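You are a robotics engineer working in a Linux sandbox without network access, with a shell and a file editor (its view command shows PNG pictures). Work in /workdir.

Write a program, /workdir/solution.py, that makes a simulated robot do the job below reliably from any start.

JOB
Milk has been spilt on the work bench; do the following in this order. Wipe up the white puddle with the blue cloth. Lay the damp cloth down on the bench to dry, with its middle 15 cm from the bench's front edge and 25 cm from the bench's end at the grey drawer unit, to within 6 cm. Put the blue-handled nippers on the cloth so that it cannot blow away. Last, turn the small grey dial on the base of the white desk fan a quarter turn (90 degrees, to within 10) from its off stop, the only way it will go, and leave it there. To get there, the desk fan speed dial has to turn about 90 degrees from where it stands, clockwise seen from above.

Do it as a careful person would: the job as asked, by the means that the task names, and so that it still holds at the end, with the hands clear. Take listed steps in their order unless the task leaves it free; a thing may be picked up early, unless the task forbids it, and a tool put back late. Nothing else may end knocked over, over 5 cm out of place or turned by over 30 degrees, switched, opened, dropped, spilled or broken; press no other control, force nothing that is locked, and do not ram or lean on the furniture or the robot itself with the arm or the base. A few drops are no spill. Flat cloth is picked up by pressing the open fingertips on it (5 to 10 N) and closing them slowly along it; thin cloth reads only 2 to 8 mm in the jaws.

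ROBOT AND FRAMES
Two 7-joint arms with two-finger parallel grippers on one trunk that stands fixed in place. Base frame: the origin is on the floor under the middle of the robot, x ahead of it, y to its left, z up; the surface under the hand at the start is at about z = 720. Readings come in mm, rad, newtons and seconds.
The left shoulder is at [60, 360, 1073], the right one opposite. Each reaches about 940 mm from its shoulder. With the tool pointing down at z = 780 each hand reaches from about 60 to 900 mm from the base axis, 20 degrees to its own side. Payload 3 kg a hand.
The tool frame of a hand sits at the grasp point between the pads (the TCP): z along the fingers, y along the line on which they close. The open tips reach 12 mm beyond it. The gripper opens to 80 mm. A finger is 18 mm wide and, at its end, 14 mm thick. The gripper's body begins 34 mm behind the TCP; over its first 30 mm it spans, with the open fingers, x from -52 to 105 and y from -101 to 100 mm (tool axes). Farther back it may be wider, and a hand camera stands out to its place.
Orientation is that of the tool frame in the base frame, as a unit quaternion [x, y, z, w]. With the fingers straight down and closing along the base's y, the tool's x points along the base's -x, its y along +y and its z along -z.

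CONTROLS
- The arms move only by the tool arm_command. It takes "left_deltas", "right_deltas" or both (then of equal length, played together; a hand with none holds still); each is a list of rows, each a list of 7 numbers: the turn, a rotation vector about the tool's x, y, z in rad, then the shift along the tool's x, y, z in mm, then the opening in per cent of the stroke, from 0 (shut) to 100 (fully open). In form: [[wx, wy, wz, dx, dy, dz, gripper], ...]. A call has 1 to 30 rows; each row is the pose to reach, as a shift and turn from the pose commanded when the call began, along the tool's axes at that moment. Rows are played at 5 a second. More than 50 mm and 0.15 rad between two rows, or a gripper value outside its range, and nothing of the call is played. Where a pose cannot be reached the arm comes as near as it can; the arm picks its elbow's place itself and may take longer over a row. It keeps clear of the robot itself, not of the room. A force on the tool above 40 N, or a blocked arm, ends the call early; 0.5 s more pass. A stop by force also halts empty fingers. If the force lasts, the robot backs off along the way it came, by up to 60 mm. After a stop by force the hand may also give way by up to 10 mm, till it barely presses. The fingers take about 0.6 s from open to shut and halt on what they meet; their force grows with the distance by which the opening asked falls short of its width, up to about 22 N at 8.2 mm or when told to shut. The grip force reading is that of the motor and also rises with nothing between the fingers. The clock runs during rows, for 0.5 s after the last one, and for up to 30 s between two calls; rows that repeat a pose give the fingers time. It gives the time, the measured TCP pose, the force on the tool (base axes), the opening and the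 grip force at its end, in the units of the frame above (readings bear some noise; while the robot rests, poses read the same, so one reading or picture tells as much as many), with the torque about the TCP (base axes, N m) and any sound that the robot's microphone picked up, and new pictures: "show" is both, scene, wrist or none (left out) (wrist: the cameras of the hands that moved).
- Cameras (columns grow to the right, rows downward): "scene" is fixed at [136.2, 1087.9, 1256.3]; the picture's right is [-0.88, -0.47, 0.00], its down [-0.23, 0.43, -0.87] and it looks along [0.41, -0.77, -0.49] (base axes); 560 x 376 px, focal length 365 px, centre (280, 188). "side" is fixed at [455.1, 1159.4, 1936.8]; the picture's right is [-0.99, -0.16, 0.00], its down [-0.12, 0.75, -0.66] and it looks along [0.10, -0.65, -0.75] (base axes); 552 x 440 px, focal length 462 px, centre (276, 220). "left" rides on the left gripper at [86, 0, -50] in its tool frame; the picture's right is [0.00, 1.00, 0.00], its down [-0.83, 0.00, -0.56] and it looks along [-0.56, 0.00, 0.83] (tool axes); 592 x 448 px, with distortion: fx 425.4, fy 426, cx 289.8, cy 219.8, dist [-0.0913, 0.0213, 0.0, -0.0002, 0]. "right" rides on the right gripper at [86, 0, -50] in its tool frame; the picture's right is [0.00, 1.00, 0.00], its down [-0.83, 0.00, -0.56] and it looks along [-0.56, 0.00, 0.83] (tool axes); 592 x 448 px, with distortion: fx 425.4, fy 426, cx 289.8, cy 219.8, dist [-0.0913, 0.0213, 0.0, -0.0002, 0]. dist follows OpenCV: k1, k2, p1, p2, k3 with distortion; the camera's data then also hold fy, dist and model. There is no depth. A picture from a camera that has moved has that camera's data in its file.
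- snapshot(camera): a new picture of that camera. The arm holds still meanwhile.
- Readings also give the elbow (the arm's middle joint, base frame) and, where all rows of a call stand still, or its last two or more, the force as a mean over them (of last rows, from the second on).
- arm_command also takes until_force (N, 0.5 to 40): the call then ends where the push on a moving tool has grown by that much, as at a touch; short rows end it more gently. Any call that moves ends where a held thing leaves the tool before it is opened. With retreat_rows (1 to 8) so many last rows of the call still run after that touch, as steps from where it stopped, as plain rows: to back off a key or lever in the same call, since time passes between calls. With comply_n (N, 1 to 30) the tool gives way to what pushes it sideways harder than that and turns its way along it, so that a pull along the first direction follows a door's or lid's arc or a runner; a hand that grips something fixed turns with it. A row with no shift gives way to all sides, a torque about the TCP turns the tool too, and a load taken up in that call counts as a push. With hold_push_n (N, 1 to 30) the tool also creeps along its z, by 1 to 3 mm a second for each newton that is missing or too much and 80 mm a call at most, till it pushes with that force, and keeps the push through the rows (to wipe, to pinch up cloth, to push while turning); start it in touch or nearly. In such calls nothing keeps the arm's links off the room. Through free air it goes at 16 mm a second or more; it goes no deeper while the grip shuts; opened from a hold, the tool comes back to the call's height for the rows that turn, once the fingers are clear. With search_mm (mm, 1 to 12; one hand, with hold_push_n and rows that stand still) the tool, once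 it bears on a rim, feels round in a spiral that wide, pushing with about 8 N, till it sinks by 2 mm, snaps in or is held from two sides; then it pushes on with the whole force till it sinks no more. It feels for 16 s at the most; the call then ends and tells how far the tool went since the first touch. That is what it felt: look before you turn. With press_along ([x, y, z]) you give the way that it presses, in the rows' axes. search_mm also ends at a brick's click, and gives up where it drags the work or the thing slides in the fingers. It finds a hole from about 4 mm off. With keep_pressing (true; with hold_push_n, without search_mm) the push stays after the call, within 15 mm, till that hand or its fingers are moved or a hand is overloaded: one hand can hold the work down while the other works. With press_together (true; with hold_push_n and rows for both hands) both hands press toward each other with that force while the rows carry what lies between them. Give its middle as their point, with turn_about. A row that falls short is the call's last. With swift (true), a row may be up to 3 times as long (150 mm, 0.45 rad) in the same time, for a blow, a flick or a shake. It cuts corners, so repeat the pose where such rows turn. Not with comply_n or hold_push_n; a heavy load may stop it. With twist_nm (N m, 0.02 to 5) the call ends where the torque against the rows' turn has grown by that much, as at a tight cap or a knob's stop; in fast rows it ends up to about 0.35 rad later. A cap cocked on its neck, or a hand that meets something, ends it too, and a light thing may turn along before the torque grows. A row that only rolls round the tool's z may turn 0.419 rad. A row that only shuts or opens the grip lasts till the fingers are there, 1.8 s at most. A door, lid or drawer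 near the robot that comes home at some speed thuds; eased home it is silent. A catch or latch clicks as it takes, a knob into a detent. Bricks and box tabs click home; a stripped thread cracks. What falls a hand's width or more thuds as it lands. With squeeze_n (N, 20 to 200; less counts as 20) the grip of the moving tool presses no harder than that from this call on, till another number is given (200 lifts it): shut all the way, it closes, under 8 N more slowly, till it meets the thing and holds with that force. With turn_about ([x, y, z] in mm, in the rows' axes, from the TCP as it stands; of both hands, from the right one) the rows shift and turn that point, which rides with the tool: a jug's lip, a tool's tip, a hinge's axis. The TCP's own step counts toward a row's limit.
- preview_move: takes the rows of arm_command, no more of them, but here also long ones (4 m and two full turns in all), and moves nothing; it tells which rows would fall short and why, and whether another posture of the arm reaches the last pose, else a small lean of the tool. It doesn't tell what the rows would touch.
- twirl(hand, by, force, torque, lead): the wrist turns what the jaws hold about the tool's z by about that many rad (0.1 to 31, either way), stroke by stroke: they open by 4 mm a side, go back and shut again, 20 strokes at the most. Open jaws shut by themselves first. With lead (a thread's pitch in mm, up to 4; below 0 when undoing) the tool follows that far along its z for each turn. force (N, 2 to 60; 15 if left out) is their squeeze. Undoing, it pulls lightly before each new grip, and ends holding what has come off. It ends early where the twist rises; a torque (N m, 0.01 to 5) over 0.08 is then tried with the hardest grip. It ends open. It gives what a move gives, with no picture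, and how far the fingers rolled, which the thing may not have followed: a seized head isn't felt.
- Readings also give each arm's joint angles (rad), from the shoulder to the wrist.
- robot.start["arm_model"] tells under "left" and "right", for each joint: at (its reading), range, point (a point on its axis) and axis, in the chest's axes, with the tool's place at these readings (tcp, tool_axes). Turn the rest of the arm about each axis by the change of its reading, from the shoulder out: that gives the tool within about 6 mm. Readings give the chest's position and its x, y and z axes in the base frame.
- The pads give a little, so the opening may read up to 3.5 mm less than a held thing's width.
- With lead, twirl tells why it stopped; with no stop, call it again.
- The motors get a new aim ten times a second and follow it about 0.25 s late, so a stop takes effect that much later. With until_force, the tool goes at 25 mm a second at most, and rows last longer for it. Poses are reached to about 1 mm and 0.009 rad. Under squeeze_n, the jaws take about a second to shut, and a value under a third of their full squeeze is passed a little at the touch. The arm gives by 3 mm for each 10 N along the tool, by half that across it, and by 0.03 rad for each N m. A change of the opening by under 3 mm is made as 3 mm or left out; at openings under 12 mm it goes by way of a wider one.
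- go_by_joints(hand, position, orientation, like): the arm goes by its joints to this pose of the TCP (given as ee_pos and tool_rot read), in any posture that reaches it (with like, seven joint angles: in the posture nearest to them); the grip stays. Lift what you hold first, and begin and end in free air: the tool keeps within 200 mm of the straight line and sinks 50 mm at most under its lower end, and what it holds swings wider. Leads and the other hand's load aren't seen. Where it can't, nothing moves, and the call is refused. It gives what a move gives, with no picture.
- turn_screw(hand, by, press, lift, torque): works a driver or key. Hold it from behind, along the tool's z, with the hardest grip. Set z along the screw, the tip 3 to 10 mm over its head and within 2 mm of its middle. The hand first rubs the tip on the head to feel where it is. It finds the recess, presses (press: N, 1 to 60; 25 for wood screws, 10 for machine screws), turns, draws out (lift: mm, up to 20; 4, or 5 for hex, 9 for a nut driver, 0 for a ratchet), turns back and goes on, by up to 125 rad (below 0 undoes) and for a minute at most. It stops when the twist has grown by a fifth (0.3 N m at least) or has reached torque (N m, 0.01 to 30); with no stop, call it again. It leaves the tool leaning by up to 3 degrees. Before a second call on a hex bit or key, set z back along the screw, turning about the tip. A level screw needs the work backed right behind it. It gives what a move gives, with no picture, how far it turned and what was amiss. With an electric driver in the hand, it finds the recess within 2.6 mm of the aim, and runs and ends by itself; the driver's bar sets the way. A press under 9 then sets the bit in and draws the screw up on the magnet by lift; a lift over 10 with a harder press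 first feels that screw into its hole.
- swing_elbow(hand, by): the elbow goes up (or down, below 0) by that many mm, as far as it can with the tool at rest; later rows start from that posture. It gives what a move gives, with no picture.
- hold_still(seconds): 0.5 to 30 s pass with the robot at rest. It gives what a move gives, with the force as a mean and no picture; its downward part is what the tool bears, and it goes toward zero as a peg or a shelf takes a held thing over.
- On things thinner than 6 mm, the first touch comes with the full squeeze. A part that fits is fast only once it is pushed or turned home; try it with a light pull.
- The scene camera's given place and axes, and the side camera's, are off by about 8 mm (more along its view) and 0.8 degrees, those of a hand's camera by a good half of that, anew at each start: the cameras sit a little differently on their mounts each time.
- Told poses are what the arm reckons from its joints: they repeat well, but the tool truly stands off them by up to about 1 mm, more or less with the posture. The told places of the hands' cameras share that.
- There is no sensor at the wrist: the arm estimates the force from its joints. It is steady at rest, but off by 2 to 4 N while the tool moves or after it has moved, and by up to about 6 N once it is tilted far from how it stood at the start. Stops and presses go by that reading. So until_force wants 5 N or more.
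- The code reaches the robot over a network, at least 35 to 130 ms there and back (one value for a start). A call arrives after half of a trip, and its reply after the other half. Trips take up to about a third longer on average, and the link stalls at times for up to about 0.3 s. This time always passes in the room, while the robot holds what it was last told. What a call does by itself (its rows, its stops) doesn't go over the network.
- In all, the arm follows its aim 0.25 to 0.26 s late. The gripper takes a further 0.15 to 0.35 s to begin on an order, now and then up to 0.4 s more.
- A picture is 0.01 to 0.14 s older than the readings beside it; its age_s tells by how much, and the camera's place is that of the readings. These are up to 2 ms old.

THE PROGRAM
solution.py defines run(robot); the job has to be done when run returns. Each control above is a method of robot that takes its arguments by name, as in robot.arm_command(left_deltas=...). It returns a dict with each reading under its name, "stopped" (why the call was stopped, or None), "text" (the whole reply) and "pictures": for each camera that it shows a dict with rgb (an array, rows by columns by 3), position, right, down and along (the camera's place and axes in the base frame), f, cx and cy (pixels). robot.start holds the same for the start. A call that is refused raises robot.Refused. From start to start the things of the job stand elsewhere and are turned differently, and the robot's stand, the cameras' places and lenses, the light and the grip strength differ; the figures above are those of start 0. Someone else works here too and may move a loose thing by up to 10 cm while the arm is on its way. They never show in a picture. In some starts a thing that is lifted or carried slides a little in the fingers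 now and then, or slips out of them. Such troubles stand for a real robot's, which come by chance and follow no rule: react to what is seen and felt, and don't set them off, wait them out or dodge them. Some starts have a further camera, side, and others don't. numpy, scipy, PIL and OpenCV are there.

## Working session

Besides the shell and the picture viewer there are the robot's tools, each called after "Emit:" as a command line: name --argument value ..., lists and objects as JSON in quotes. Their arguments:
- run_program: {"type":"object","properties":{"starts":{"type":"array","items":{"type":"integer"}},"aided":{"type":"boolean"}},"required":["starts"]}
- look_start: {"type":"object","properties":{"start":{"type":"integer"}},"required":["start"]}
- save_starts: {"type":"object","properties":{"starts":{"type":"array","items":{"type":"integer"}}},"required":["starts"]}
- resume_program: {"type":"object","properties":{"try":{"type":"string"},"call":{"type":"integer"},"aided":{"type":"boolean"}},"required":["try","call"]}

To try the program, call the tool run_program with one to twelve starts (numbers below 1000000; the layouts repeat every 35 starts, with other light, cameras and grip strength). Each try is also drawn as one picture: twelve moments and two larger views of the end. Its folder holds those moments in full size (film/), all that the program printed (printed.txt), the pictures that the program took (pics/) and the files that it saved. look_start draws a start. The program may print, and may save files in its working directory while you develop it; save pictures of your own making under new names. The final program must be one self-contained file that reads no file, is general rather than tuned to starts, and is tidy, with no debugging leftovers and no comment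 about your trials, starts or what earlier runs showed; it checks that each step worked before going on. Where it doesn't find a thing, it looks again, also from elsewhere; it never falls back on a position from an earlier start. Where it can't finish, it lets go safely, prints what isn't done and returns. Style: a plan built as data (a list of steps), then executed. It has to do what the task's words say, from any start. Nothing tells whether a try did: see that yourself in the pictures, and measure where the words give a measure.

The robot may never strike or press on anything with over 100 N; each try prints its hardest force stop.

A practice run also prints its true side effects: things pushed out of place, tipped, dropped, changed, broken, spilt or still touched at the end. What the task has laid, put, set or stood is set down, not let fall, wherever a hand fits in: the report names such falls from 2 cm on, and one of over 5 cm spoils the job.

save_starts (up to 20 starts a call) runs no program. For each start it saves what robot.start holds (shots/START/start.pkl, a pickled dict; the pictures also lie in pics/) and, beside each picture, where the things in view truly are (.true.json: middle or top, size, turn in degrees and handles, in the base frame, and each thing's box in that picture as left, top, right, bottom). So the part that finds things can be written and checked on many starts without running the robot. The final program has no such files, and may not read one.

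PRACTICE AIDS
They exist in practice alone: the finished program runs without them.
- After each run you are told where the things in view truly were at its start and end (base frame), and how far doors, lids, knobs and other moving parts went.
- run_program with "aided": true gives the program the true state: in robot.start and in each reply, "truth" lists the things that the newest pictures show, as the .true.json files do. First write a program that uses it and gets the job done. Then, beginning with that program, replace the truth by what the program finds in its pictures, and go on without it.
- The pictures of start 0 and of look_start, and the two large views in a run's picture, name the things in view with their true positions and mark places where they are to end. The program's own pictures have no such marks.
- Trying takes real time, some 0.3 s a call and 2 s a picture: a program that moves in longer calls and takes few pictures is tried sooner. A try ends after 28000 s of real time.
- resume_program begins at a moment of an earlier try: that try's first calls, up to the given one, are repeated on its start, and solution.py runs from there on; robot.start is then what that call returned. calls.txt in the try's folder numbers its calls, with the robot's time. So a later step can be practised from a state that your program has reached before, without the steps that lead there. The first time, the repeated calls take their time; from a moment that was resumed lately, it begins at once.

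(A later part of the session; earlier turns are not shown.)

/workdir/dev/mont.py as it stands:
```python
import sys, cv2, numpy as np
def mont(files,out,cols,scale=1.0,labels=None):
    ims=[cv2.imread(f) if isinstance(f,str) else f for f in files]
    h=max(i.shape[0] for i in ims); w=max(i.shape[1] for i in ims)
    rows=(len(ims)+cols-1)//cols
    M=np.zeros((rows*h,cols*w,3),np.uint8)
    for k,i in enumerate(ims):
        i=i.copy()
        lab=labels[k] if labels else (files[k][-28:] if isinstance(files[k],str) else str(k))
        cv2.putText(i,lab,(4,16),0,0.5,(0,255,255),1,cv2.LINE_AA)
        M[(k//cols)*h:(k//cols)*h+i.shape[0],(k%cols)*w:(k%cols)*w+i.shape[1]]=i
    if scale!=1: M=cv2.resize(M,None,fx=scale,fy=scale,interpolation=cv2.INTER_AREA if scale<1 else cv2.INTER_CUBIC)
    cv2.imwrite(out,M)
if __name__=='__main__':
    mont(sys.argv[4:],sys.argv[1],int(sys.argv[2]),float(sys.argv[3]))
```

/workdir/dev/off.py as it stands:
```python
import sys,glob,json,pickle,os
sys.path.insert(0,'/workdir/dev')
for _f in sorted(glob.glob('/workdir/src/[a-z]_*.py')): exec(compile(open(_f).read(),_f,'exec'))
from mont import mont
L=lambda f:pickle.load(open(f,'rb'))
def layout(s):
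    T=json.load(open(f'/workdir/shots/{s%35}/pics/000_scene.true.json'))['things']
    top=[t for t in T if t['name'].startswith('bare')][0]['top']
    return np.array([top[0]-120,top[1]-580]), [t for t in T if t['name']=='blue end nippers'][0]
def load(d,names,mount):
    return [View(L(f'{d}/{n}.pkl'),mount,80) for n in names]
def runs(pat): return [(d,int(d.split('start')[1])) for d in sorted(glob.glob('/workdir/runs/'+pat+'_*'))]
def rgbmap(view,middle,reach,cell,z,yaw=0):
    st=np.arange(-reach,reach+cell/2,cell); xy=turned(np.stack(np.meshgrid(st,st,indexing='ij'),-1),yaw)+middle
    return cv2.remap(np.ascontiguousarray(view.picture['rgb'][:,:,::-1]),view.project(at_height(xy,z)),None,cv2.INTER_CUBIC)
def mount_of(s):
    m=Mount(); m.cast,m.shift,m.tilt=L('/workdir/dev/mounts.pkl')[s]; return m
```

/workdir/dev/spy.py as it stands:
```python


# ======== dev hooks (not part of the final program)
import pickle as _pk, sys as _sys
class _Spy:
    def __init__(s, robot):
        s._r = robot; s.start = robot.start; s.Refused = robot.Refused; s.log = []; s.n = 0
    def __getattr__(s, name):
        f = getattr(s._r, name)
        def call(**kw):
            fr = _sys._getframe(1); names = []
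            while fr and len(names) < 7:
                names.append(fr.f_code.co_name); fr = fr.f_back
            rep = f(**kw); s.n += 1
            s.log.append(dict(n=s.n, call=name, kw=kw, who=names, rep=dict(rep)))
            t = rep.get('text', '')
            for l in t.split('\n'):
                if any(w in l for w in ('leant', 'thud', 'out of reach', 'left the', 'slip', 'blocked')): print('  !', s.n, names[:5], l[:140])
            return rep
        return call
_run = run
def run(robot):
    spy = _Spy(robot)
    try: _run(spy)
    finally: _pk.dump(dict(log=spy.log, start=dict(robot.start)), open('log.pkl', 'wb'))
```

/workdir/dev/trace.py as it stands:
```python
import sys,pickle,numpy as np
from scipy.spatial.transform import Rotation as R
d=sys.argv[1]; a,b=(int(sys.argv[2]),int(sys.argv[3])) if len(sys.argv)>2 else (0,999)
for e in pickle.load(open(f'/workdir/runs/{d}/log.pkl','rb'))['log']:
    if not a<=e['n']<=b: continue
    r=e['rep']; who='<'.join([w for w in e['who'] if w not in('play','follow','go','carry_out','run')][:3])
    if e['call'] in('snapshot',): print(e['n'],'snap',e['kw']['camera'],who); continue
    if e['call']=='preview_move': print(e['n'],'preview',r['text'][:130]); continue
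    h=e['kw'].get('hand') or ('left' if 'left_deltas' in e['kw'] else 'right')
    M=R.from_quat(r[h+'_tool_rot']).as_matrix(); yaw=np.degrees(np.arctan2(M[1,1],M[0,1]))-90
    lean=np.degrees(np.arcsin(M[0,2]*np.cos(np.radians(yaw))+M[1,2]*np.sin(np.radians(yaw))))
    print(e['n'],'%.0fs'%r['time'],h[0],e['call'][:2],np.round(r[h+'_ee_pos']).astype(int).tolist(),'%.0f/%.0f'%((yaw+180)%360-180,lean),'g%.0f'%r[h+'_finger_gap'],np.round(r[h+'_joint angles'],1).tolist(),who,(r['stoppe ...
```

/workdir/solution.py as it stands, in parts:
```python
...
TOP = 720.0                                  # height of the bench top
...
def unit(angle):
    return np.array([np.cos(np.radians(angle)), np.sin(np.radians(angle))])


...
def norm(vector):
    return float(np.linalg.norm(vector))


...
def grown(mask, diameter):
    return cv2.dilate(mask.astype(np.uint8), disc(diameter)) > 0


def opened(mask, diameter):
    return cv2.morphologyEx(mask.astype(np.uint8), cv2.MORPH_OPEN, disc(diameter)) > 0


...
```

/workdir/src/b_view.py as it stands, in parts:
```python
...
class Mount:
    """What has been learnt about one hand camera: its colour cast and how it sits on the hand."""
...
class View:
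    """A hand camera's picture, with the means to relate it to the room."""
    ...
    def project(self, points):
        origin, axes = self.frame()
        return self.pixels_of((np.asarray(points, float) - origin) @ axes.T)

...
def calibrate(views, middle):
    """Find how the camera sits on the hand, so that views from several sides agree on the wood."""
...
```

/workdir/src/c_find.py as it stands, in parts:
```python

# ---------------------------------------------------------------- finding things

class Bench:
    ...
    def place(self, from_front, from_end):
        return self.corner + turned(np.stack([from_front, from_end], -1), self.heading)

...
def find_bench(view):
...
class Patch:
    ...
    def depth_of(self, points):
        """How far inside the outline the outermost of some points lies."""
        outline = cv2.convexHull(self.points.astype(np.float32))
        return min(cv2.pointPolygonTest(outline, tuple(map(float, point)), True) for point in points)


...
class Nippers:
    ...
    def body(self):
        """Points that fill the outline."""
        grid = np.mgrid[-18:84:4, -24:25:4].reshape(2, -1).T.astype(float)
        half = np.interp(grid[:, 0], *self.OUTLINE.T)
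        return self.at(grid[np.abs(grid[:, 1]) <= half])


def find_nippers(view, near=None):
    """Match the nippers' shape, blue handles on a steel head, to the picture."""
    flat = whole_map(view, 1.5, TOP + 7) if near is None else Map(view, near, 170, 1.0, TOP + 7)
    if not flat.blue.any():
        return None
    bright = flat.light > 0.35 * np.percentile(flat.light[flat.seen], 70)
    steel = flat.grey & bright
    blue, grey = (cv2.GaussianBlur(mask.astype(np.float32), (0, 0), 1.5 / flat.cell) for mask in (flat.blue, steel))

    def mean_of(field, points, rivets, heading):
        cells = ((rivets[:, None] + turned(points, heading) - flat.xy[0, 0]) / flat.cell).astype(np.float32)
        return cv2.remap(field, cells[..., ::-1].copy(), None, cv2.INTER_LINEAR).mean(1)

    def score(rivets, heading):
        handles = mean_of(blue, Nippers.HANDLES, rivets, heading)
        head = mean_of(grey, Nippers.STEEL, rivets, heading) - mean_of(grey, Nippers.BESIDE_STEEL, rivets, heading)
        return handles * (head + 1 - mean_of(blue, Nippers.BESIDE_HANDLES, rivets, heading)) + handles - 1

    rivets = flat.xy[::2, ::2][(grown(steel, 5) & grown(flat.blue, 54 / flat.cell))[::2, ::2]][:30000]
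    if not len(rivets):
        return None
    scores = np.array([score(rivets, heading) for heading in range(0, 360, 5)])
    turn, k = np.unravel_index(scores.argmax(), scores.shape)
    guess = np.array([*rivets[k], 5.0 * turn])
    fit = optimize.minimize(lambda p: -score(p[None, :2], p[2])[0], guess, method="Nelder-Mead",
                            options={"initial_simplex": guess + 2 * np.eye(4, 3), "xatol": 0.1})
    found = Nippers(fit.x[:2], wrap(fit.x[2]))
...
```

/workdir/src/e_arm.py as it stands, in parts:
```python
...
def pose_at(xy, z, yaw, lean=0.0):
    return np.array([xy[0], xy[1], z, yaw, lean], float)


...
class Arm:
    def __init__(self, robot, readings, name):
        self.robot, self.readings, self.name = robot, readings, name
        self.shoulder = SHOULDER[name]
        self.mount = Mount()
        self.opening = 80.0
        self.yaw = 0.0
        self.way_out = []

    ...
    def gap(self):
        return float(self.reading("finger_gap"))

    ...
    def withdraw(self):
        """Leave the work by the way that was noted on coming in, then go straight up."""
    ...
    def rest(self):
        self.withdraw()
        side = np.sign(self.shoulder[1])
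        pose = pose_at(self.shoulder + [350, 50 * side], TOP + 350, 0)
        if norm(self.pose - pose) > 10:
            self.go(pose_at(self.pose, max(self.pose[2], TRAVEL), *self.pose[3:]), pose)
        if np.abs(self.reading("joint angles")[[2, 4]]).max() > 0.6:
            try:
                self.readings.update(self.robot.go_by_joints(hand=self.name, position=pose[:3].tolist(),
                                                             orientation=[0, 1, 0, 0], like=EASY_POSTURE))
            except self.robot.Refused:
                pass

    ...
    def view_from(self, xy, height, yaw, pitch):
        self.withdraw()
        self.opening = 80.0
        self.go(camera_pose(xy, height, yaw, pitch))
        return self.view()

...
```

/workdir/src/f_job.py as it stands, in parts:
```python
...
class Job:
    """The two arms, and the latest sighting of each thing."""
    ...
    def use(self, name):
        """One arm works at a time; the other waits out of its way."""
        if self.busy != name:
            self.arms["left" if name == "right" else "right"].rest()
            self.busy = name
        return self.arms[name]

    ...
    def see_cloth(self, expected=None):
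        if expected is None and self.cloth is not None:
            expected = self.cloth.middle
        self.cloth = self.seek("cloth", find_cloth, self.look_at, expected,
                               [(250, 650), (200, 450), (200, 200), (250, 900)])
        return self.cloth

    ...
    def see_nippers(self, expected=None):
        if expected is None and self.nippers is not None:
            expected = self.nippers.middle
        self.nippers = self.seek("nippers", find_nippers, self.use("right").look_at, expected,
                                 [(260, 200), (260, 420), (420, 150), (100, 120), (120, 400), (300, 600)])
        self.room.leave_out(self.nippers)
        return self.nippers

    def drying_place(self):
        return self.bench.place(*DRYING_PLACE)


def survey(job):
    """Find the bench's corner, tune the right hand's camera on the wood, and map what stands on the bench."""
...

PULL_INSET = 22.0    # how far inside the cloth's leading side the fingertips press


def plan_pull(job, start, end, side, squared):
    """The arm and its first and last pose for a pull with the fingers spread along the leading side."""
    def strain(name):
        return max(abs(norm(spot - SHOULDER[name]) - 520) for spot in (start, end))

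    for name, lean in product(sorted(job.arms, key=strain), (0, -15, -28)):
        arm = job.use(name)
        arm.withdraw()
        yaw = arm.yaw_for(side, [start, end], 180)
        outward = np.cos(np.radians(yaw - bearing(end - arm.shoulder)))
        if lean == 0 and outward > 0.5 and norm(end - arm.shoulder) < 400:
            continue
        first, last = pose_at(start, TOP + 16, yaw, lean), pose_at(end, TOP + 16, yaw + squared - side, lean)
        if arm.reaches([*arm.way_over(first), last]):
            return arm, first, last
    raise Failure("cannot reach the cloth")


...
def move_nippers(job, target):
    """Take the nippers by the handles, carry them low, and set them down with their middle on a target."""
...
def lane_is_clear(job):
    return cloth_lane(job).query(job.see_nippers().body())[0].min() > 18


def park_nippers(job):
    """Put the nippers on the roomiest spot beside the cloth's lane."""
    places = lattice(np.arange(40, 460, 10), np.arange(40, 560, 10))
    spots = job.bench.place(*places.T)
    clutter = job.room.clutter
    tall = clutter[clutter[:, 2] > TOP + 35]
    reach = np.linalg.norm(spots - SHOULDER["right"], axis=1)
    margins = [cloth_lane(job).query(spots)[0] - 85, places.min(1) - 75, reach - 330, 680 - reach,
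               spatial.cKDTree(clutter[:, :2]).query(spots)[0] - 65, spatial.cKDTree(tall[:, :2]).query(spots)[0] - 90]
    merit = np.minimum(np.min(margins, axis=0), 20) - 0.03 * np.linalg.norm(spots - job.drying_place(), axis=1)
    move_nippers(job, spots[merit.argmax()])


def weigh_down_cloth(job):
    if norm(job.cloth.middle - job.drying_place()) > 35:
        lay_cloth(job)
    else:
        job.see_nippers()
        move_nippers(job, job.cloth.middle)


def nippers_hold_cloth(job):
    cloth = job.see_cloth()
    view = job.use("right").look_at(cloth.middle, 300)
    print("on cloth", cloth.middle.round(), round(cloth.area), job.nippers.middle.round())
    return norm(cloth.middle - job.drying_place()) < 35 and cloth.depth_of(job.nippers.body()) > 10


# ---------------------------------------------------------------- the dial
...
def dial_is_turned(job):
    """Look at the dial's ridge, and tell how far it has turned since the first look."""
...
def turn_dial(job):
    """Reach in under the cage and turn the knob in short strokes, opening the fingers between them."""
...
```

View /workdir/runs/012_start12/film.png

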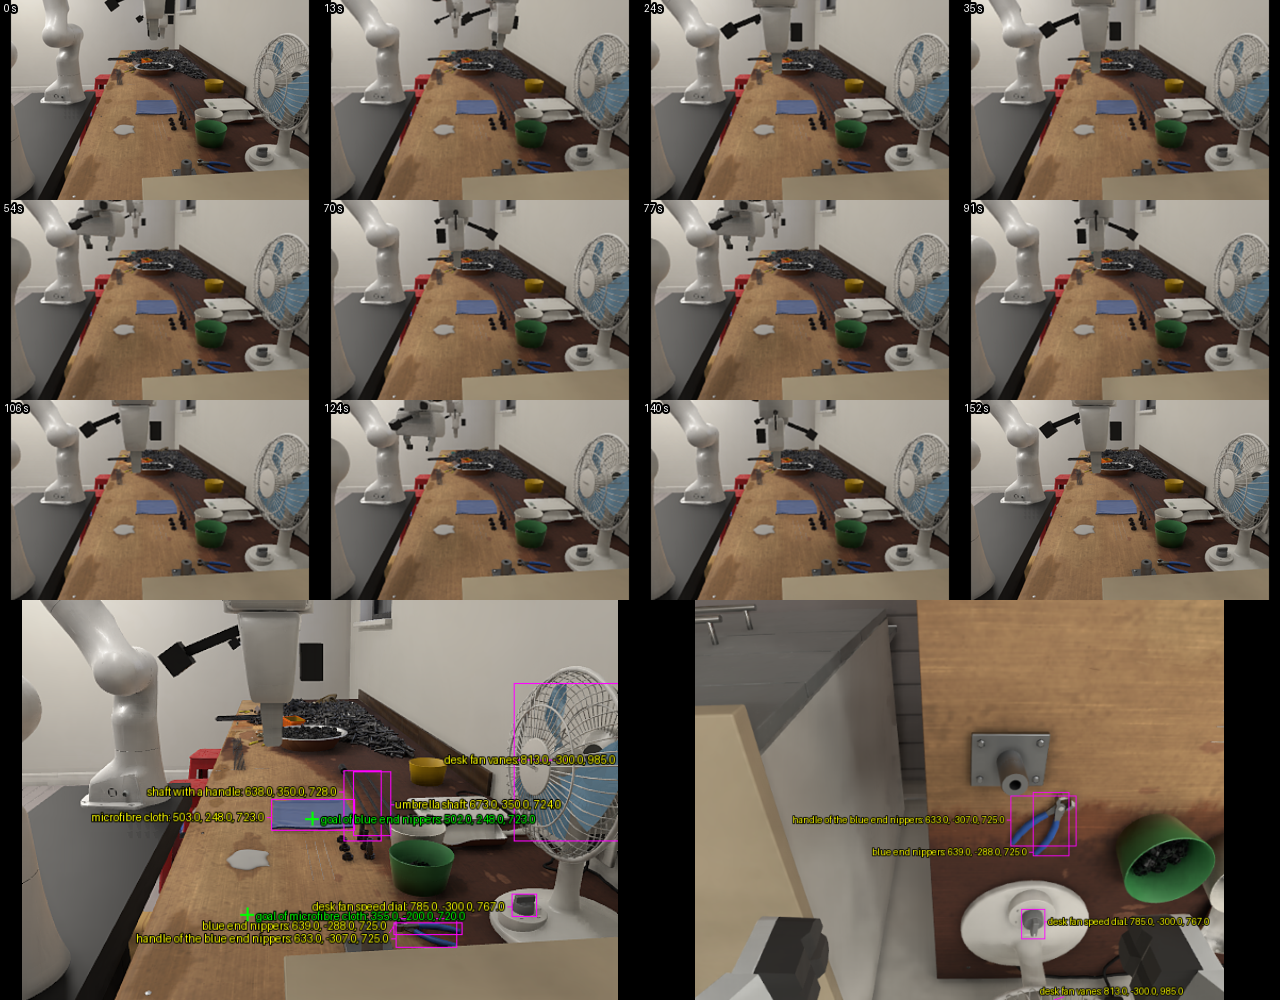

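```bash
cd /workdir && cat >> dev/off.py <<'EOF'
def snaps(d,who=None):
    log=L(f'/workdir/runs/{d}/log.pkl')['log']; out=[]; gap={'left':80,'right':80}
    for e in log:
        for h in gap: gap[h]=e['rep'].get(h+'_finger_gap',gap[h])
        if e['call']=='snapshot': c=e['kw']['camera']; out.append(dict(n=e['n'],cam=c,pic=e['rep']['pictures'][c],who=e['who'],gap=gap[c],truth=e['rep'].get('truth')))
    return [o for o in out if who is None or who in o['who']]
def surveyed(d):
    S=snaps(d); m=Mount(); V=[View(o['pic'],m,80) for o in S[:5]]
    b=find_bench(V[0]); calibrate(V,b.place(300,250)); return m,find_bench(V[0]),V
def crop(v,p,half,zoom):
    c=v.project(p); im=cv2.getRectSubPix(np.ascontiguousarray(v.picture['rgb'][:,:,::-1]),(2*half,2*half),tuple(map(float,c)))
    return cv2.resize(im,None,fx=zoom,fy=zoom,interpolation=cv2.INTER_CUBIC)
EOF
cat > /tmp/d1.py <<'EOF'
exec(open('/workdir/dev/off.py').read())
d='012_start0'; m,b,V=surveyed(d); print(m.shift,m.tilt)
ims=[crop(View(o['pic'],m,80),[835,-300,770],40,4) for o in snaps(d,'dial_is_turned')]
ims=[ims[i] for i in (0,2,4,1,3,5)]
ims2=[o['pic']['rgb'][:,:,::-1] for o in snaps(d,'nippers_hold_cloth')][2:4]
mont(ims,'view/a.png',3); mont(ims2,'view/b.png',2)
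EOF
python3 /tmp/d1.py
```

```text
[-2.51450785 -2.27611624 -1.28818687] [ 0.02007847 -0.00257031 -0.00759656]
```

View /workdir/view/a.png

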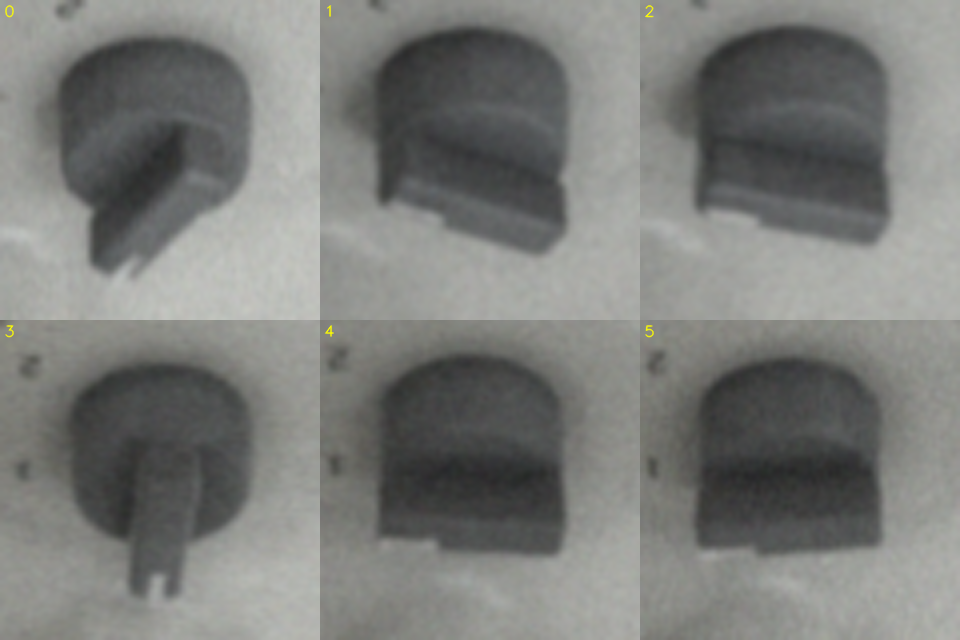

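View /workdir/view/b.png

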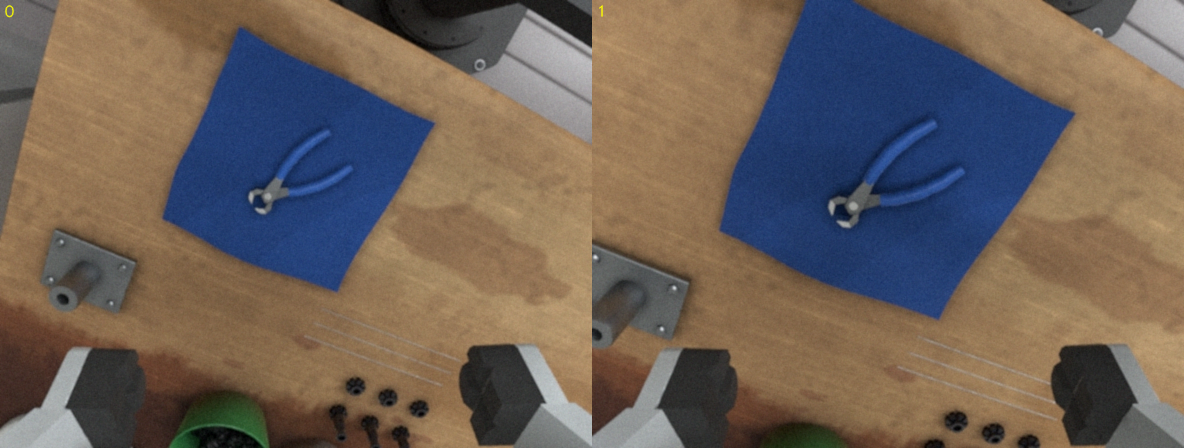

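```bash
cd /workdir && cat > dev/sub.py <<'EOF'
def sub(path, old, new):
    path='/workdir/src/'+path
    s=open(path).read(); assert s.count(old)==1,(path,old,s.count(old)); open(path,'w').write(s.replace(old,new))
def between(path, first, stop, new):
    path='/workdir/src/'+path
    s=open(path).read(); a=s.index(first); b=s.index(stop,a) if stop else len(s); open(path,'w').write(s[:a]+new+s[b:])
EOF
python3 - <<'EOF'
exec(open('/workdir/dev/sub.py').read())
sub('e_arm.py','''        side = np.sign(self.shoulder[1])
        pose = pose_at(self.shoulder + [350, 50 * side], TOP + 350, 0)
''','''        pose = pose_at(self.shoulder + [300, 170 * self.side], TOP + 350, 0)
''')
sub('e_arm.py','''        self.mount = Mount()
''','''        self.side = np.sign(self.shoulder[1])
        self.mount = Mount()
''')
between('f_job.py','    def strain(name):','        arm.withdraw()','''    def own_side(name):
        return min(spot[1] * job.arms[name].side for spot in (start, end))

    names = [name for name in sorted(job.arms, key=own_side, reverse=True) if own_side(name) > -CROSSING]
    for name, lean in product(names, (0, -15, -28)):
        arm = job.use(name)
''')
sub('f_job.py','''fingertips press
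''','''fingertips press
CROSSING = 260.0     # how far a hand may go over to the other arm's side
''')
sub('f_job.py','- 0.03 * np.linalg','- 0.1 * np.linalg')
sub('c_find.py','''    steel = flat.grey & bright
    blue, grey = (cv2.GaussianBlur(mask.astype(np.float32), (0, 0), 1.5 / flat.cell) for mask in (flat.blue, steel))
''','''    steel = flat.grey & bright
    cloth = grown(opened(ndimage.binary_fill_holes(flat.blue), 24 / flat.cell), 7 / flat.cell)
    lighter = flat.light > 1.08 * cv2.medianBlur(flat.light.astype(np.uint8), int(36 / flat.cell) | 1) + 0.5
    grips = flat.blue & (lighter | ~cloth)
    blue, grey = (cv2.GaussianBlur(mask.astype(np.float32), (0, 0), 1.5 / flat.cell) for mask in (grips, steel))
''')
sub('c_find.py','grown(flat.blue, 54 / flat.cell)','grown(grips, 54 / flat.cell)')
between('f_job.py','    else:\n        job.see_nippers()','# ------','''    else:
        move_nippers(job, job.cloth.middle)


def nippers_hold_cloth(job):
    cloth, nippers = job.see_cloth(), job.see_nippers()
    return norm(cloth.middle - job.drying_place()) < 35 and cloth.depth_of(nippers.body()) > 5


''')
EOF
cat > /tmp/z.py <<'EOF'

def run(robot):
    job = Job(robot); job.see_puddle = job.see_cloth = lambda: None
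    survey(job)
    job.fan.heading = 0.0
    for k in range(4):
        dial_is_turned(job)
        arm = job.arms['right']; fan = job.fan
        arm.view_from(fan.dial - 200 * unit(-25), 230, -25, 45)
        if k < 3:
            job.dial_turned = [30, 70, 70][k]
            turn_dial(job)
EOF
cat src/[a-z]_*.py /tmp/z.py dev/spy.py > solution.py
cat > /tmp/n1.py <<'EOF'
exec(open('/workdir/dev/off.py').read())
d='012_start0'; m,b,V=surveyed(d)
for o in snaps(d,'nippers_hold_cloth'):
    n=find_nippers(View(o['pic'],m,80)); print(o['n'],n and (n.middle.round(),round(n.heading),round(n.score,2),n.whole))
EOF
python3 /tmp/n1.py
```

```text
102 None
104 None
122 (array([ 405., -193.]), 148, np.float64(1.5), np.True_)
124 (array([ 406., -192.]), 148, np.float64(1.53), np.True_)
164 (array([ 404., -192.]), 148, np.float64(1.45), np.True_)
166 (array([ 406., -192.]), 148, np.float64(1.45), np.True_)
```

Emit:
run_program --starts '[45,60,39]' --aided true

```text
start 45: the program crashed; ended at 39 s after 25 calls; force stops 0; side effects: none; picture: runs/013_start45/film.png
truly, at the start (base frame, mm): microfibre cloth middle [503.0, 398.0, 723.0], its own corners [[403.0, 501.0, 725.0], [398.0, 304.0, 723.0], [596.0, 298.0, 723.0], [602.0, 495.0, 724.0]], 100% lying open; bare front of the bench top [325.0, 280.0, 720.0], turned -90.0 degrees; blue end nippers middle [638.0, -149.0, 725.0], turned 93.0 degrees; desk fan speed dial middle [785.0, -150.0, 767.0], turned to 0.0 degrees (shut 0.0, open 120.0); desk fan vanes middle [813.0, -150.0, 985.0], turned to 0.0 degrees (shut 0.0, open 180.0); handle of the blue end nippers middle [657.0, -146.0, 725.0], turned to 15.0 degrees (shut 0.0, open 15.0); single runner middle [600.0, 220.0, 742.0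], turned -90.0 degrees; single notch middle [555.0, 220.0, 726.0], turned -90.0 degrees; single runner middle [600.0, 175.0, 742.0], turned -70.0 degrees; single notch middle [555.0, 175.0, 726.0], turned -75.0 degrees; green tub middle [670.0, 10.0, 753.0], turned -90.0 degrees; white tub middle [700.0, 140.0, 753.0], turned -90.0 degrees; single runner middle [600.0, 130.0, 742.0], turned -50.0 degrees; parts scale tare button middle [784.0, 315.0, 739.0], slid to -0.0 (shut 0.0, open 2.0); desk fan middle [855.0, -150.0, 919.0], turned -90.0 degrees; single notch middle [555.0, 130.0, 726.0], turned -60.0 degrees
truly, at the end (base frame, mm): microfibre cloth middle [503.0, 398.0, 723.0], its own corners [[403.0, 501.0, 725.0], [398.0, 304.0, 723.0], [596.0, 298.0, 723.0], [602.0, 495.0, 724.0]], 100% lying open; bare front of the bench top [325.0, 280.0, 720.0], turned -90.0 degrees; blue end nippers middle [638.0, -149.0, 725.0], turned 93.0 degrees; desk fan speed dial middle [785.0, -151.0, 767.0], turned to 32.3 degrees (shut 0.0, open 120.0); desk fan middle [855.0, -151.0, 919.0], turned -90.0 degrees; handle of the blue end nippers middle [657.0, -146.0, 725.0], turned to 15.0 degrees (shut 0.0, open 15.0); green tub middle [670.0, 10.0, 753.0], turned -90.0 degrees; desk fan vanes middle [813.0, -151.0, 985.0], turned to -0.0 degrees (shut 0.0, open 180.0); desk fan plug middle [1012.0, 20.0, 795.0], turned -90.0 degrees; white tub middle [700.0, 140.0, 753.0], turned -90.0 degrees; single runner middle [600.0, 130.0, 742.0], turned -50.0 degrees; parts scoop middle [880.0, 180.0, 741.0], turned -2.0 degrees; single notch middle [555.0, 130.0, 726.0], turned -60.0 degrees; single runner middle [600.0, 175.0, 742.0], turned -70.0 degrees; single notch middle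 [555.0, 175.0, 726.0], turned -75.0 degrees; single runner middle [600.0, 220.0, 742.0], turned -90.0 degrees
truly, parts that move: desk fan speed dial turns from 0 (shut) to 120 (open) degrees: 0 at the start, 0 to 32.3 on the way, 32.3 at the end; desk fan vanes turns from 0 (shut) to 180 (open) degrees: 0 at the start, 0 to 0 on the way, -0 at the end; handle of the blue end nippers turns from 0 (shut) to 15 (open) degrees: 15 at the start, 15 to 15 on the way, 15 at the end; parts scale tare button slides from 0 (shut) to 2 (open) mm: -0 at the start, -0 to -0 on the way, -0 at the end; spare end of the long tie wire turns from -130 (shut) to 130 (open) degrees: 0 at the start, 0 to 0 on the way, 0 at the end; spare end of the long tie wire turns from -130 (shut) to 130 (open) degrees: 0 at the start, 0 to 0 on the way, 0 at the end; spare end of the long tie wire turns from -130 (shut) to 130 (open) degrees: 0 at the start, 0 to 0 on the way, 0 at the end; spare end of the long tie wire turns from -130 (shut) to 130 (open) degrees: 0 at the start, 0 to 0 on the way, 0 at the end
dial [ 785.4 -149.1] 0.0 -0.7 0.0
  ! 21 ['play', 'follow', 'go', 'turn_dial', 'run'] the right forearm leant on something, up to 7 N
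  ! 22 ['play', 'set_opening', 'turn_dial', 'run', 'run'] the right forearm leant on something, up to 34 N
  ! 25 ['play', 'follow', 'go', 'turn_dial', 'run'] the right forearm leant on something, up to 18 N
  ! 25 ['play', 'follow', 'go', 'turn_dial', 'run'] stopped in row 8 (right hand): the arm was blocked (forearm on something outside); the commanded pose is now the measured one
Traceback (most recent call last):
  File "solution.py", line 1124, in run
    try: _run(spy)
         ~~~~^^^^^
  File "solution.py", line 1100, in run
    turn_dial(job)
    ~~~~~~~~~^^^^^
  File "solution.py", line 1034, in turn_dial
    arm.go(at(first), turn=4)
    ~~~~~~^^^^^^^^^^^^^^^^^^^
  File "solution.py", line 641, in go
    raise Failure(stopped)
<run_path>.Failure: stopped in row 8 (right hand): the arm was blocked (forearm on something outside); the commanded pose is now the measured one

start 60: the program crashed; ended at 53 s after 30 calls; force stops 0; side effects: none; picture: runs/013_start60/film.png
truly, at the start (base frame, mm): microfibre cloth middle [502.0, 98.0, 723.0], its own corners [[403.0, 202.0, 725.0], [398.0, 5.0, 723.0], [596.0, -2.0, 723.0], [602.0, 195.0, 724.0]], 100% lying open; bare front of the bench top [325.0, -20.0, 720.0], turned -90.0 degrees; blue end nippers middle [355.0, -392.0, 725.0], turned -106.0 degrees; desk fan speed dial middle [785.0, -450.0, 767.0], turned to 0.0 degrees (shut 0.0, open 120.0); handle of the blue end nippers middle [335.0, -388.0, 725.0], turned to 15.0 degrees (shut 0.0, open 15.0); spare end of the long tie wire middle [497.0, -211.0, 720.0], turned -89.0 degrees; green tub middle [670.0, -290.0, 753.0], turned -90.0 degrees; single notch middle [555.0, -170.0, 726.0], turned -60.0 degrees; desk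 fan vanes middle [813.0, -450.0, 985.0], turned to 0.0 degrees (shut 0.0, open 180.0); single runner middle [600.0, -170.0, 742.0], turned -50.0 degrees; single notch middle [555.0, -125.0, 726.0], turned -75.0 degrees; spare end of the long tie wire middle [495.0, -96.0, 720.0], turned to -0.0 degrees (shut -130.0, open 130.0); single runner middle [600.0, -125.0, 742.0], turned -70.0 degrees
truly, at the end (base frame, mm): microfibre cloth middle [502.0, 98.0, 723.0], its own corners [[403.0, 202.0, 725.0], [398.0, 5.0, 723.0], [596.0, -2.0, 723.0], [602.0, 195.0, 724.0]], 100% lying open; bare front of the bench top [325.0, -20.0, 720.0], turned -90.0 degrees; blue end nippers middle [355.0, -392.0, 725.0], turned -106.0 degrees; desk fan speed dial middle [784.0, -449.0, 767.0], turned to 60.0 degrees (shut 0.0, open 120.0); desk fan middle [854.0, -450.0, 919.0], turned -91.0 degrees; green tub middle [670.0, -290.0, 753.0], turned -90.0 degrees; desk fan vanes middle [813.0, -449.0, 985.0], turned to 12688.3 degrees (shut 0.0, open 180.0); white tub middle [700.0, -160.0, 753.0], turned -90.0 degrees; single runner middle [600.0, -170.0, 742.0], turned -50.0 degrees; desk fan plug middle [1012.0, -280.0, 795.0], turned -90.0 degrees; single notch middle [555.0, -170.0, 726.0], turned -60.0 degrees; single runner middle [600.0, -125.0, 742.0], turned -70.0 degrees; parts scoop middle [880.0, -120.0, 741.0], turned -2.0 degrees; single notch middle [555.0, -125.0, 726.0], turned -75.0 degrees; single runner middle [600.0, -80.0, 742.0], turned -90.0 degrees; handle of the blue end nippers middle [335.0, -388.0, 725.0], turned to 15.0 degrees (shut 0.0, open 15.0)
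truly, parts that move: desk fan speed dial turns from 0 (shut) to 120 (open) degrees: 0 at the start, 0 to 62 on the way, 60 at the end; handle of the blue end nippers turns from 0 (shut) to 15 (open) degrees: 15 at the start, 15 to 15 on the way, 15 at the end; desk fan vanes turns from 0 (shut) to 180 (open) degrees: 0 at the start, 0 to 12688.3 on the way, 12688.3 at the end; spare end of the long tie wire turns from -130 (shut) to 130 (open) degrees: -0 at the start, -0 to -0 on the way, -0 at the end; parts scale tare button slides from 0 (shut) to 2 (open) mm: -0 at the start, -0 to -0 on the way, -0 at the end; spare end of the long tie wire turns from -130 (shut) to 130 (open) degrees: 0 at the start, 0 to 0 on the way, 0 at the end; spare end of the long tie wire turns from -130 (shut) to 130 (open) degrees: 0 at the start, 0 to 0 on the way, 0 at the end; spare end of the long tie wire turns from -130 (shut) to 130 (open) degrees: 0 at the start, 0 to 0 on the way, 0 at the end
dial [ 784.  -448.7] 0.0 0.2 0.0
  ! 30 ['play', 'follow', 'go', 'withdraw', 'turn_dial'] right hand out of reach, approached as far as the arm can: row 4 (row 4: joint 6 at its end (1 is at the shoulder); short by 13.0 mm and 0.0
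Traceback (most recent call last):
  File "solution.py", line 1124, in run
    try: _run(spy)
         ~~~~^^^^^
  File "solution.py", line 1100, in run
    turn_dial(job)
    ~~~~~~~~~^^^^^
  File "solution.py", line 1043, in turn_dial
    arm.withdraw()
    ~~~~~~~~~~~~^^
  File "solution.py", line 678, in withdraw
    self.go(self.way_out[0], step=15)
    ~~~~~~~^^^^^^^^^^^^^^^^^^^^^^^^^^
  File "solution.py", line 641, in go
    raise Failure(stopped)
<run_path>.Failure: the arm fell short

start 39: the program crashed; ended at 86 s after 54 calls; force stops 0; side effects: none; picture: runs/013_start39/film.png
truly, at the start (base frame, mm): microfibre cloth middle [553.0, 298.0, 723.0], its own corners [[453.0, 401.0, 725.0], [448.0, 204.0, 723.0], [646.0, 198.0, 723.0], [652.0, 395.0, 724.0]], 100% lying open; bare front of the bench top [375.0, 180.0, 720.0], turned -90.0 degrees; blue end nippers middle [556.0, -75.0, 725.0], turned 17.0 degrees; desk fan speed dial middle [835.0, -250.0, 767.0], turned to 0.0 degrees (shut 0.0, open 120.0); spare end of the long tie wire middle [525.0, 121.0, 720.0], turned to 0.0 degrees (shut -130.0, open 130.0); spare end of the long tie wire middle [545.0, 121.0, 720.0], turned to 0.0 degrees (shut -130.0, open 130.0); spare end of the long tie wire middle [565.0, 121.0, 720.0], turned to 0.0 degrees (shut -130.0, open 130.0); single notch middle [605.0, 120.0, 726.0], turned -90.0 degrees; spare end of the long tie wire middle [525.0, 104.0, 720.0], turned to -0.0 degrees (shut -130.0, open 130.0); spare end of the long tie wire middle [545.0, 104.0, 720.0], turned to -0.0 degrees (shut -130.0, open 130.0); single runner middle [650.0, 120.0, 742.0], turned -90.0 degrees; spare end of the long tie wire middle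 [565.0, 104.0, 720.0], turned to -0.0 degrees (shut -130.0, open 130.0); spare end of the long tie wire middle [526.0, 86.0, 720.0], turned 91.0 degrees; spare end of the long tie wire middle [546.0, 86.0, 720.0], turned 91.0 degrees; single notch middle [605.0, 75.0, 726.0], turned -75.0 degrees; shaft with a handle middle [688.0, 400.0, 728.0], turned -177.0 degrees
truly, at the end (base frame, mm): microfibre cloth middle [553.0, 298.0, 723.0], its own corners [[453.0, 401.0, 725.0], [448.0, 204.0, 723.0], [646.0, 198.0, 723.0], [652.0, 395.0, 724.0]], 100% lying open; bare front of the bench top [375.0, 180.0, 720.0], turned -90.0 degrees; blue end nippers middle [556.0, -75.0, 725.0], turned 17.0 degrees; desk fan speed dial middle [835.0, -255.0, 767.0], turned to 81.3 degrees (shut 0.0, open 120.0); desk fan middle [905.0, -253.0, 919.0], turned -88.0 degrees; green tub middle [720.0, -90.0, 753.0], turned -90.0 degrees; desk fan vanes middle [863.0, -254.0, 985.0], turned to 105321.9 degrees (shut 0.0, open 180.0); desk fan plug middle [1062.0, -80.0, 795.0], turned -90.0 degrees; handle of the blue end nippers middle [564.0, -93.0, 725.0], turned to 15.0 degrees (shut 0.0, open 15.0); white tub middle [750.0, 40.0, 753.0], turned -90.0 degrees; single runner middle [650.0, 30.0, 742.0], turned -50.0 degrees; spare end of the long tie wire middle [567.0, -11.0, 720.0], turned -89.0 degrees; parts scoop middle [930.0, 80.0, 741.0], turned -2.0 degrees; single notch middle [605.0, 30.0, 726.0], turned -60.0 degrees; single runner middle [650.0, 75.0, 742.0], turned -70.0 degrees; single notch middle [605.0, 75.0, 726.0], turned -75.0 degrees
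truly, parts that move: desk fan speed dial turns from 0 (shut) to 120 (open) degrees: 0 at the start, 0 to 81.3 on the way, 81.3 at the end; spare end of the long tie wire turns from -130 (shut) to 130 (open) degrees: 0 at the start, 0 to 0 on the way, 0 at the end; spare end of the long tie wire turns from -130 (shut) to 130 (open) degrees: 0 at the start, 0 to 0 on the way, 0 at the end; spare end of the long tie wire turns from -130 (shut) to 130 (open) degrees: 0 at the start, 0 to 0 on the way, 0 at the end; spare end of the long tie wire turns from -130 (shut) to 130 (open) degrees: -0 at the start, -0 to -0 on the way, -0 at the end; spare end of the long tie wire turns from -130 (shut) to 130 (open) degrees: -0 at the start, -0 to -0 on the way, -0 at the end; spare end of the long tie wire turns from -130 (shut) to 130 (open) degrees: -0 at the start, -0 to -0 on the way, -0 at the end; desk fan vanes turns from 0 (shut) to 180 (open) degrees: 0 at the start, 0 to 105322 on the way, 105322 at the end
dial [ 835.3 -251.7] 0.0 -0.4 0.0
dial [ 835.3 -255.8] 0.0 124.8 54.8
dial [ 834.8 -257.2] 0.0 96.9 82.7
  ! 54 ['play', 'follow', 'go', 'turn_dial', 'run'] the right forearm leant on something, up to 17 N
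  ! 54 ['play', 'follow', 'go', 'turn_dial', 'run'] stopped in row 7 (right hand): the arm was blocked; the commanded pose is now the measured one
Traceback (most recent call last):
  File "solution.py", line 1124, in run
    try: _run(spy)
         ~~~~^^^^^
  File "solution.py", line 1100, in run
    turn_dial(job)
    ~~~~~~~~~^^^^^
  File "solution.py", line 1032, in turn_dial
    arm.go(at(first, 4, 4), step=8, until_force=8)
    ~~~~~~^^^^^^^^^^^^^^^^^^^^^^^^^^^^^^^^^^^^^^^^
  File "solution.py", line 641, in go
    raise Failure(stopped)
<run_path>.Failure: stopped in row 7 (right hand): the arm was blocked; the commanded pose is now the measured one
```

```bash
cd /workdir && python3 dev/trace.py 013_start45 18 30; python3 dev/trace.py 013_start60 18 31 | cut -c1-100; python3 dev/trace.py 013_start39 18 60 | grep -v 'snap\|set_open' | cut -c1-100; ls runs/013_start45/film; python3 dev/mont.py view/a.png 2 1.0 $(ls runs/013_start45/film/* | tail -4)
```

```text
18 25s r ar [706, -190, 843] 28/48 g56 [0.1, 0.7, -0.0, 2.1, -0.6, -0.6, 0.3] turn_dial<<module> 
19 26s r ar [733, -177, 788] 28/48 g56 [0.2, 0.9, -0.0, 1.9, -0.5, -0.6, 0.2] turn_dial<<module> 
20 29s r ar [782, -151, 777] 28/48 g56 [0.1, 1.0, 0.1, 1.7, -0.6, -0.4, 0.3] turn_dial<<module> 
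21 30s r ar [782, -151, 774] 28/48 g56 [0.1, 1.0, 0.1, 1.7, -0.6, -0.4, 0.3] turn_dial<<module> 
22 32s r ar [783, -151, 776] 28/48 g30 [0.1, 1.0, 0.0, 1.7, -0.6, -0.4, 0.3] set_opening<turn_dial<<module> 
23 35s r ar [783, -151, 776] -2/48 g30 [0.7, 1.1, -0.5, 1.7, 0.3, -0.3, 0.4] turn_dial<<module> 
24 37s r ar [783, -151, 776] -2/48 g56 [0.7, 1.1, -0.5, 1.7, 0.3, -0.3, 0.4] set_opening<turn_dial<<module> 
25 39s r ar [779, -147, 770] 25/48 g56 [0.2, 1.0, -0.0, 1.7, -0.4, -0.4, 0.2] turn_dial<<module> stopped in row
18 snap right view<view_from<<module>
19 28s r ar [705, -490, 843] 29/48 g56 [-1.2, 1.0, 1.0, 2.1, 0.3, -0.1, -1.4] turn_dial<<module> 
20 29s r ar [732, -477, 788] 28/48 g56 [-1.1, 1.1, 0.9, 2.0, 0.2, -0.1, -1.4] turn_dial<<module> 
21 32s r ar [780, -451, 776] 28/48 g56 [-0.9, 1.2, 0.9, 1.8, 0.2, -0.1, -1.4] turn_dial<<module> 
22 33s r ar [781, -450, 773] 28/48 g56 [-0.9, 1.2, 0.9, 1.8, 0.2, -0.1, -1.4] turn_dial<<module> 
23 36s r ar [781, -452, 774] 28/48 g31 [-0.9, 1.2, 0.8, 1.8, 0.2, -0.1, -1.4] set_opening<turn_dial<
24 39s r ar [780, -449, 774] -2/48 g31 [-0.7, 1.2, 0.8, 1.8, 0.6, -0.6, -1.2] turn_dial<<module> 
25 41s r ar [780, -449, 774] -2/48 g56 [-0.7, 1.2, 0.8, 1.8, 0.6, -0.6, -1.2] set_opening<turn_dial<
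26 43s r ar [780, -448, 772] 28/48 g56 [-0.9, 1.2, 0.8, 1.8, 0.2, -0.1, -1.3] turn_dial<<module> 
27 47s r ar [780, -450, 772] 28/48 g31 [-0.9, 1.2, 0.8, 1.8, 0.2, -0.1, -1.3] set_opening<turn_dial<
28 49s r ar [780, -448, 772] -2/48 g31 [-0.7, 1.2, 0.8, 1.8, 0.5, -0.6, -1.1] turn_dial<<module> 
29 51s r ar [780, -448, 772] -2/48 g56 [-0.7, 1.2, 0.8, 1.8, 0.5, -0.6, -1.1] set_opening<turn_dial<
30 53s r ar [737, -446, 786] -2/48 g56 [-0.4, 0.9, 0.2, 2.0, 0.0, -0.6, -0.3] withdraw<turn_dial 
18 25s r ar [757, -295, 844] 28/48 g56 [-0.5, 0.9, 0.5, 2.0, -0.6, -0.3, -0.2] turn_dial<<module> 
19 26s r ar [782, -279, 788] 28/48 g56 [-0.4, 1.0, 0.4, 1.8, -0.5, -0.3, -0.2] turn_dial<<module> 
20 29s r ar [832, -254, 777] 28/48 g56 [-0.4, 1.2, 0.5, 1.6, -0.5, -0.2, -0.2] turn_dial<<module> 
21 30s r ar [832, -253, 773] 28/48 g56 [-0.3, 1.2, 0.5, 1.5, -0.5, -0.2, -0.2] turn_dial<<module> 
23 35s r ar [832, -251, 774] -2/48 g31 [0.4, 1.1, -0.2, 1.6, 0.3, -0.3, 0.0] turn_dial<<module> 
25 40s r ar [831, -256, 772] 28/48 g56 [-0.3, 1.2, 0.5, 1.5, -0.5, -0.2, -0.2] turn_dial<<module> 
27 45s r ar [831, -254, 772] -2/48 g31 [0.4, 1.1, -0.2, 1.6, 0.3, -0.3, 0.1] turn_dial<<module> 
29 49s r ar [777, -248, 789] -2/48 g56 [0.4, 1.0, -0.2, 1.8, 0.3, -0.4, 0.0] withdraw<turn_dial 
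30 51s r ar [685, -246, 903] -2/48 g56 [0.5, 0.5, -0.2, 2.3, 0.4, -0.5, -0.0] withdraw<turn_dial 
31 53s r ar [727, -302, 902] 25/13 g80 [-0.1, 0.5, 0.2, 1.9, -0.0, 0.5, -0.4] view_from<dial_is_turn
33 55s r ar [714, -252, 918] -1/12 g80 [0.1, 0.4, 0.1, 1.9, -0.1, 0.6, 0.2] view_from<dial_is_turned
35 56s r ar [739, -211, 918] -25/11 g80 [0.3, 0.5, -0.1, 1.7, -0.1, 0.7, 0.8] view_from<<module> 
37 59s r ar [752, -291, 843] 23/48 g56 [-0.3, 0.8, 0.2, 2.0, -0.7, -0.4, 0.1] turn_dial<<module> 
38 61s r ar [781, -279, 788] 23/48 g56 [-0.2, 1.0, 0.2, 1.8, -0.6, -0.4, 0.1] turn_dial<<module> 
39 63s r ar [832, -258, 776] 23/48 g56 [-0.2, 1.1, 0.3, 1.5, -0.6, -0.3, 0.1] turn_dial<<module> 
40 64s r ar [831, -257, 773] 23/48 g56 [-0.2, 1.1, 0.3, 1.5, -0.6, -0.3, 0.1] turn_dial<<module> 
42 68s r ar [831, -256, 773] 3/48 g31 [0.3, 1.1, -0.2, 1.6, -0.0, -0.4, 0.3] turn_dial<<module> 
44 71s r ar [775, -258, 788] 3/48 g56 [0.3, 0.9, -0.2, 1.9, -0.0, -0.5, 0.2] withdraw<turn_dial 
45 74s r ar [685, -262, 903] 3/48 g56 [0.5, 0.5, -0.3, 2.3, 0.0, -0.5, 0.2] withdraw<turn_dial 
46 76s r ar [727, -307, 903] 25/14 g80 [-0.5, 0.6, 0.6, 1.9, -0.4, 0.5, -0.1] view_from<dial_is_turn
48 77s r ar [714, -256, 917] -0/11 g80 [-0.2, 0.5, 0.4, 1.9, -0.4, 0.6, 0.4] view_from<dial_is_turne
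50 79s r ar [739, -212, 917] -25/11 g80 [-0.0, 0.6, 0.3, 1.7, -0.4, 0.7, 0.9] view_from<<module> 
52 82s r ar [751, -292, 843] 23/48 g56 [-0.1, 0.8, -0.0, 1.9, -0.9, -0.5, 0.5] turn_dial<<module> 
53 83s r ar [781, -281, 789] 23/48 g56 [-0.0, 1.0, -0.0, 1.7, -0.8, -0.5, 0.4] turn_dial<<module> 
54 86s r ar [820, -264, 779] 23/48 g56 [-0.1, 1.1, 0.1, 1.5, -0.9, -0.4, 0.5] turn_dial<<module> sto
00_0s.png
01_7s.png
02_7s.png
03_13s.png
04_18s.png
05_18s.png
06_25s.png
07_25s.png
08_30s.png
09_37s.png
10_37s.png
11_39s.png
```

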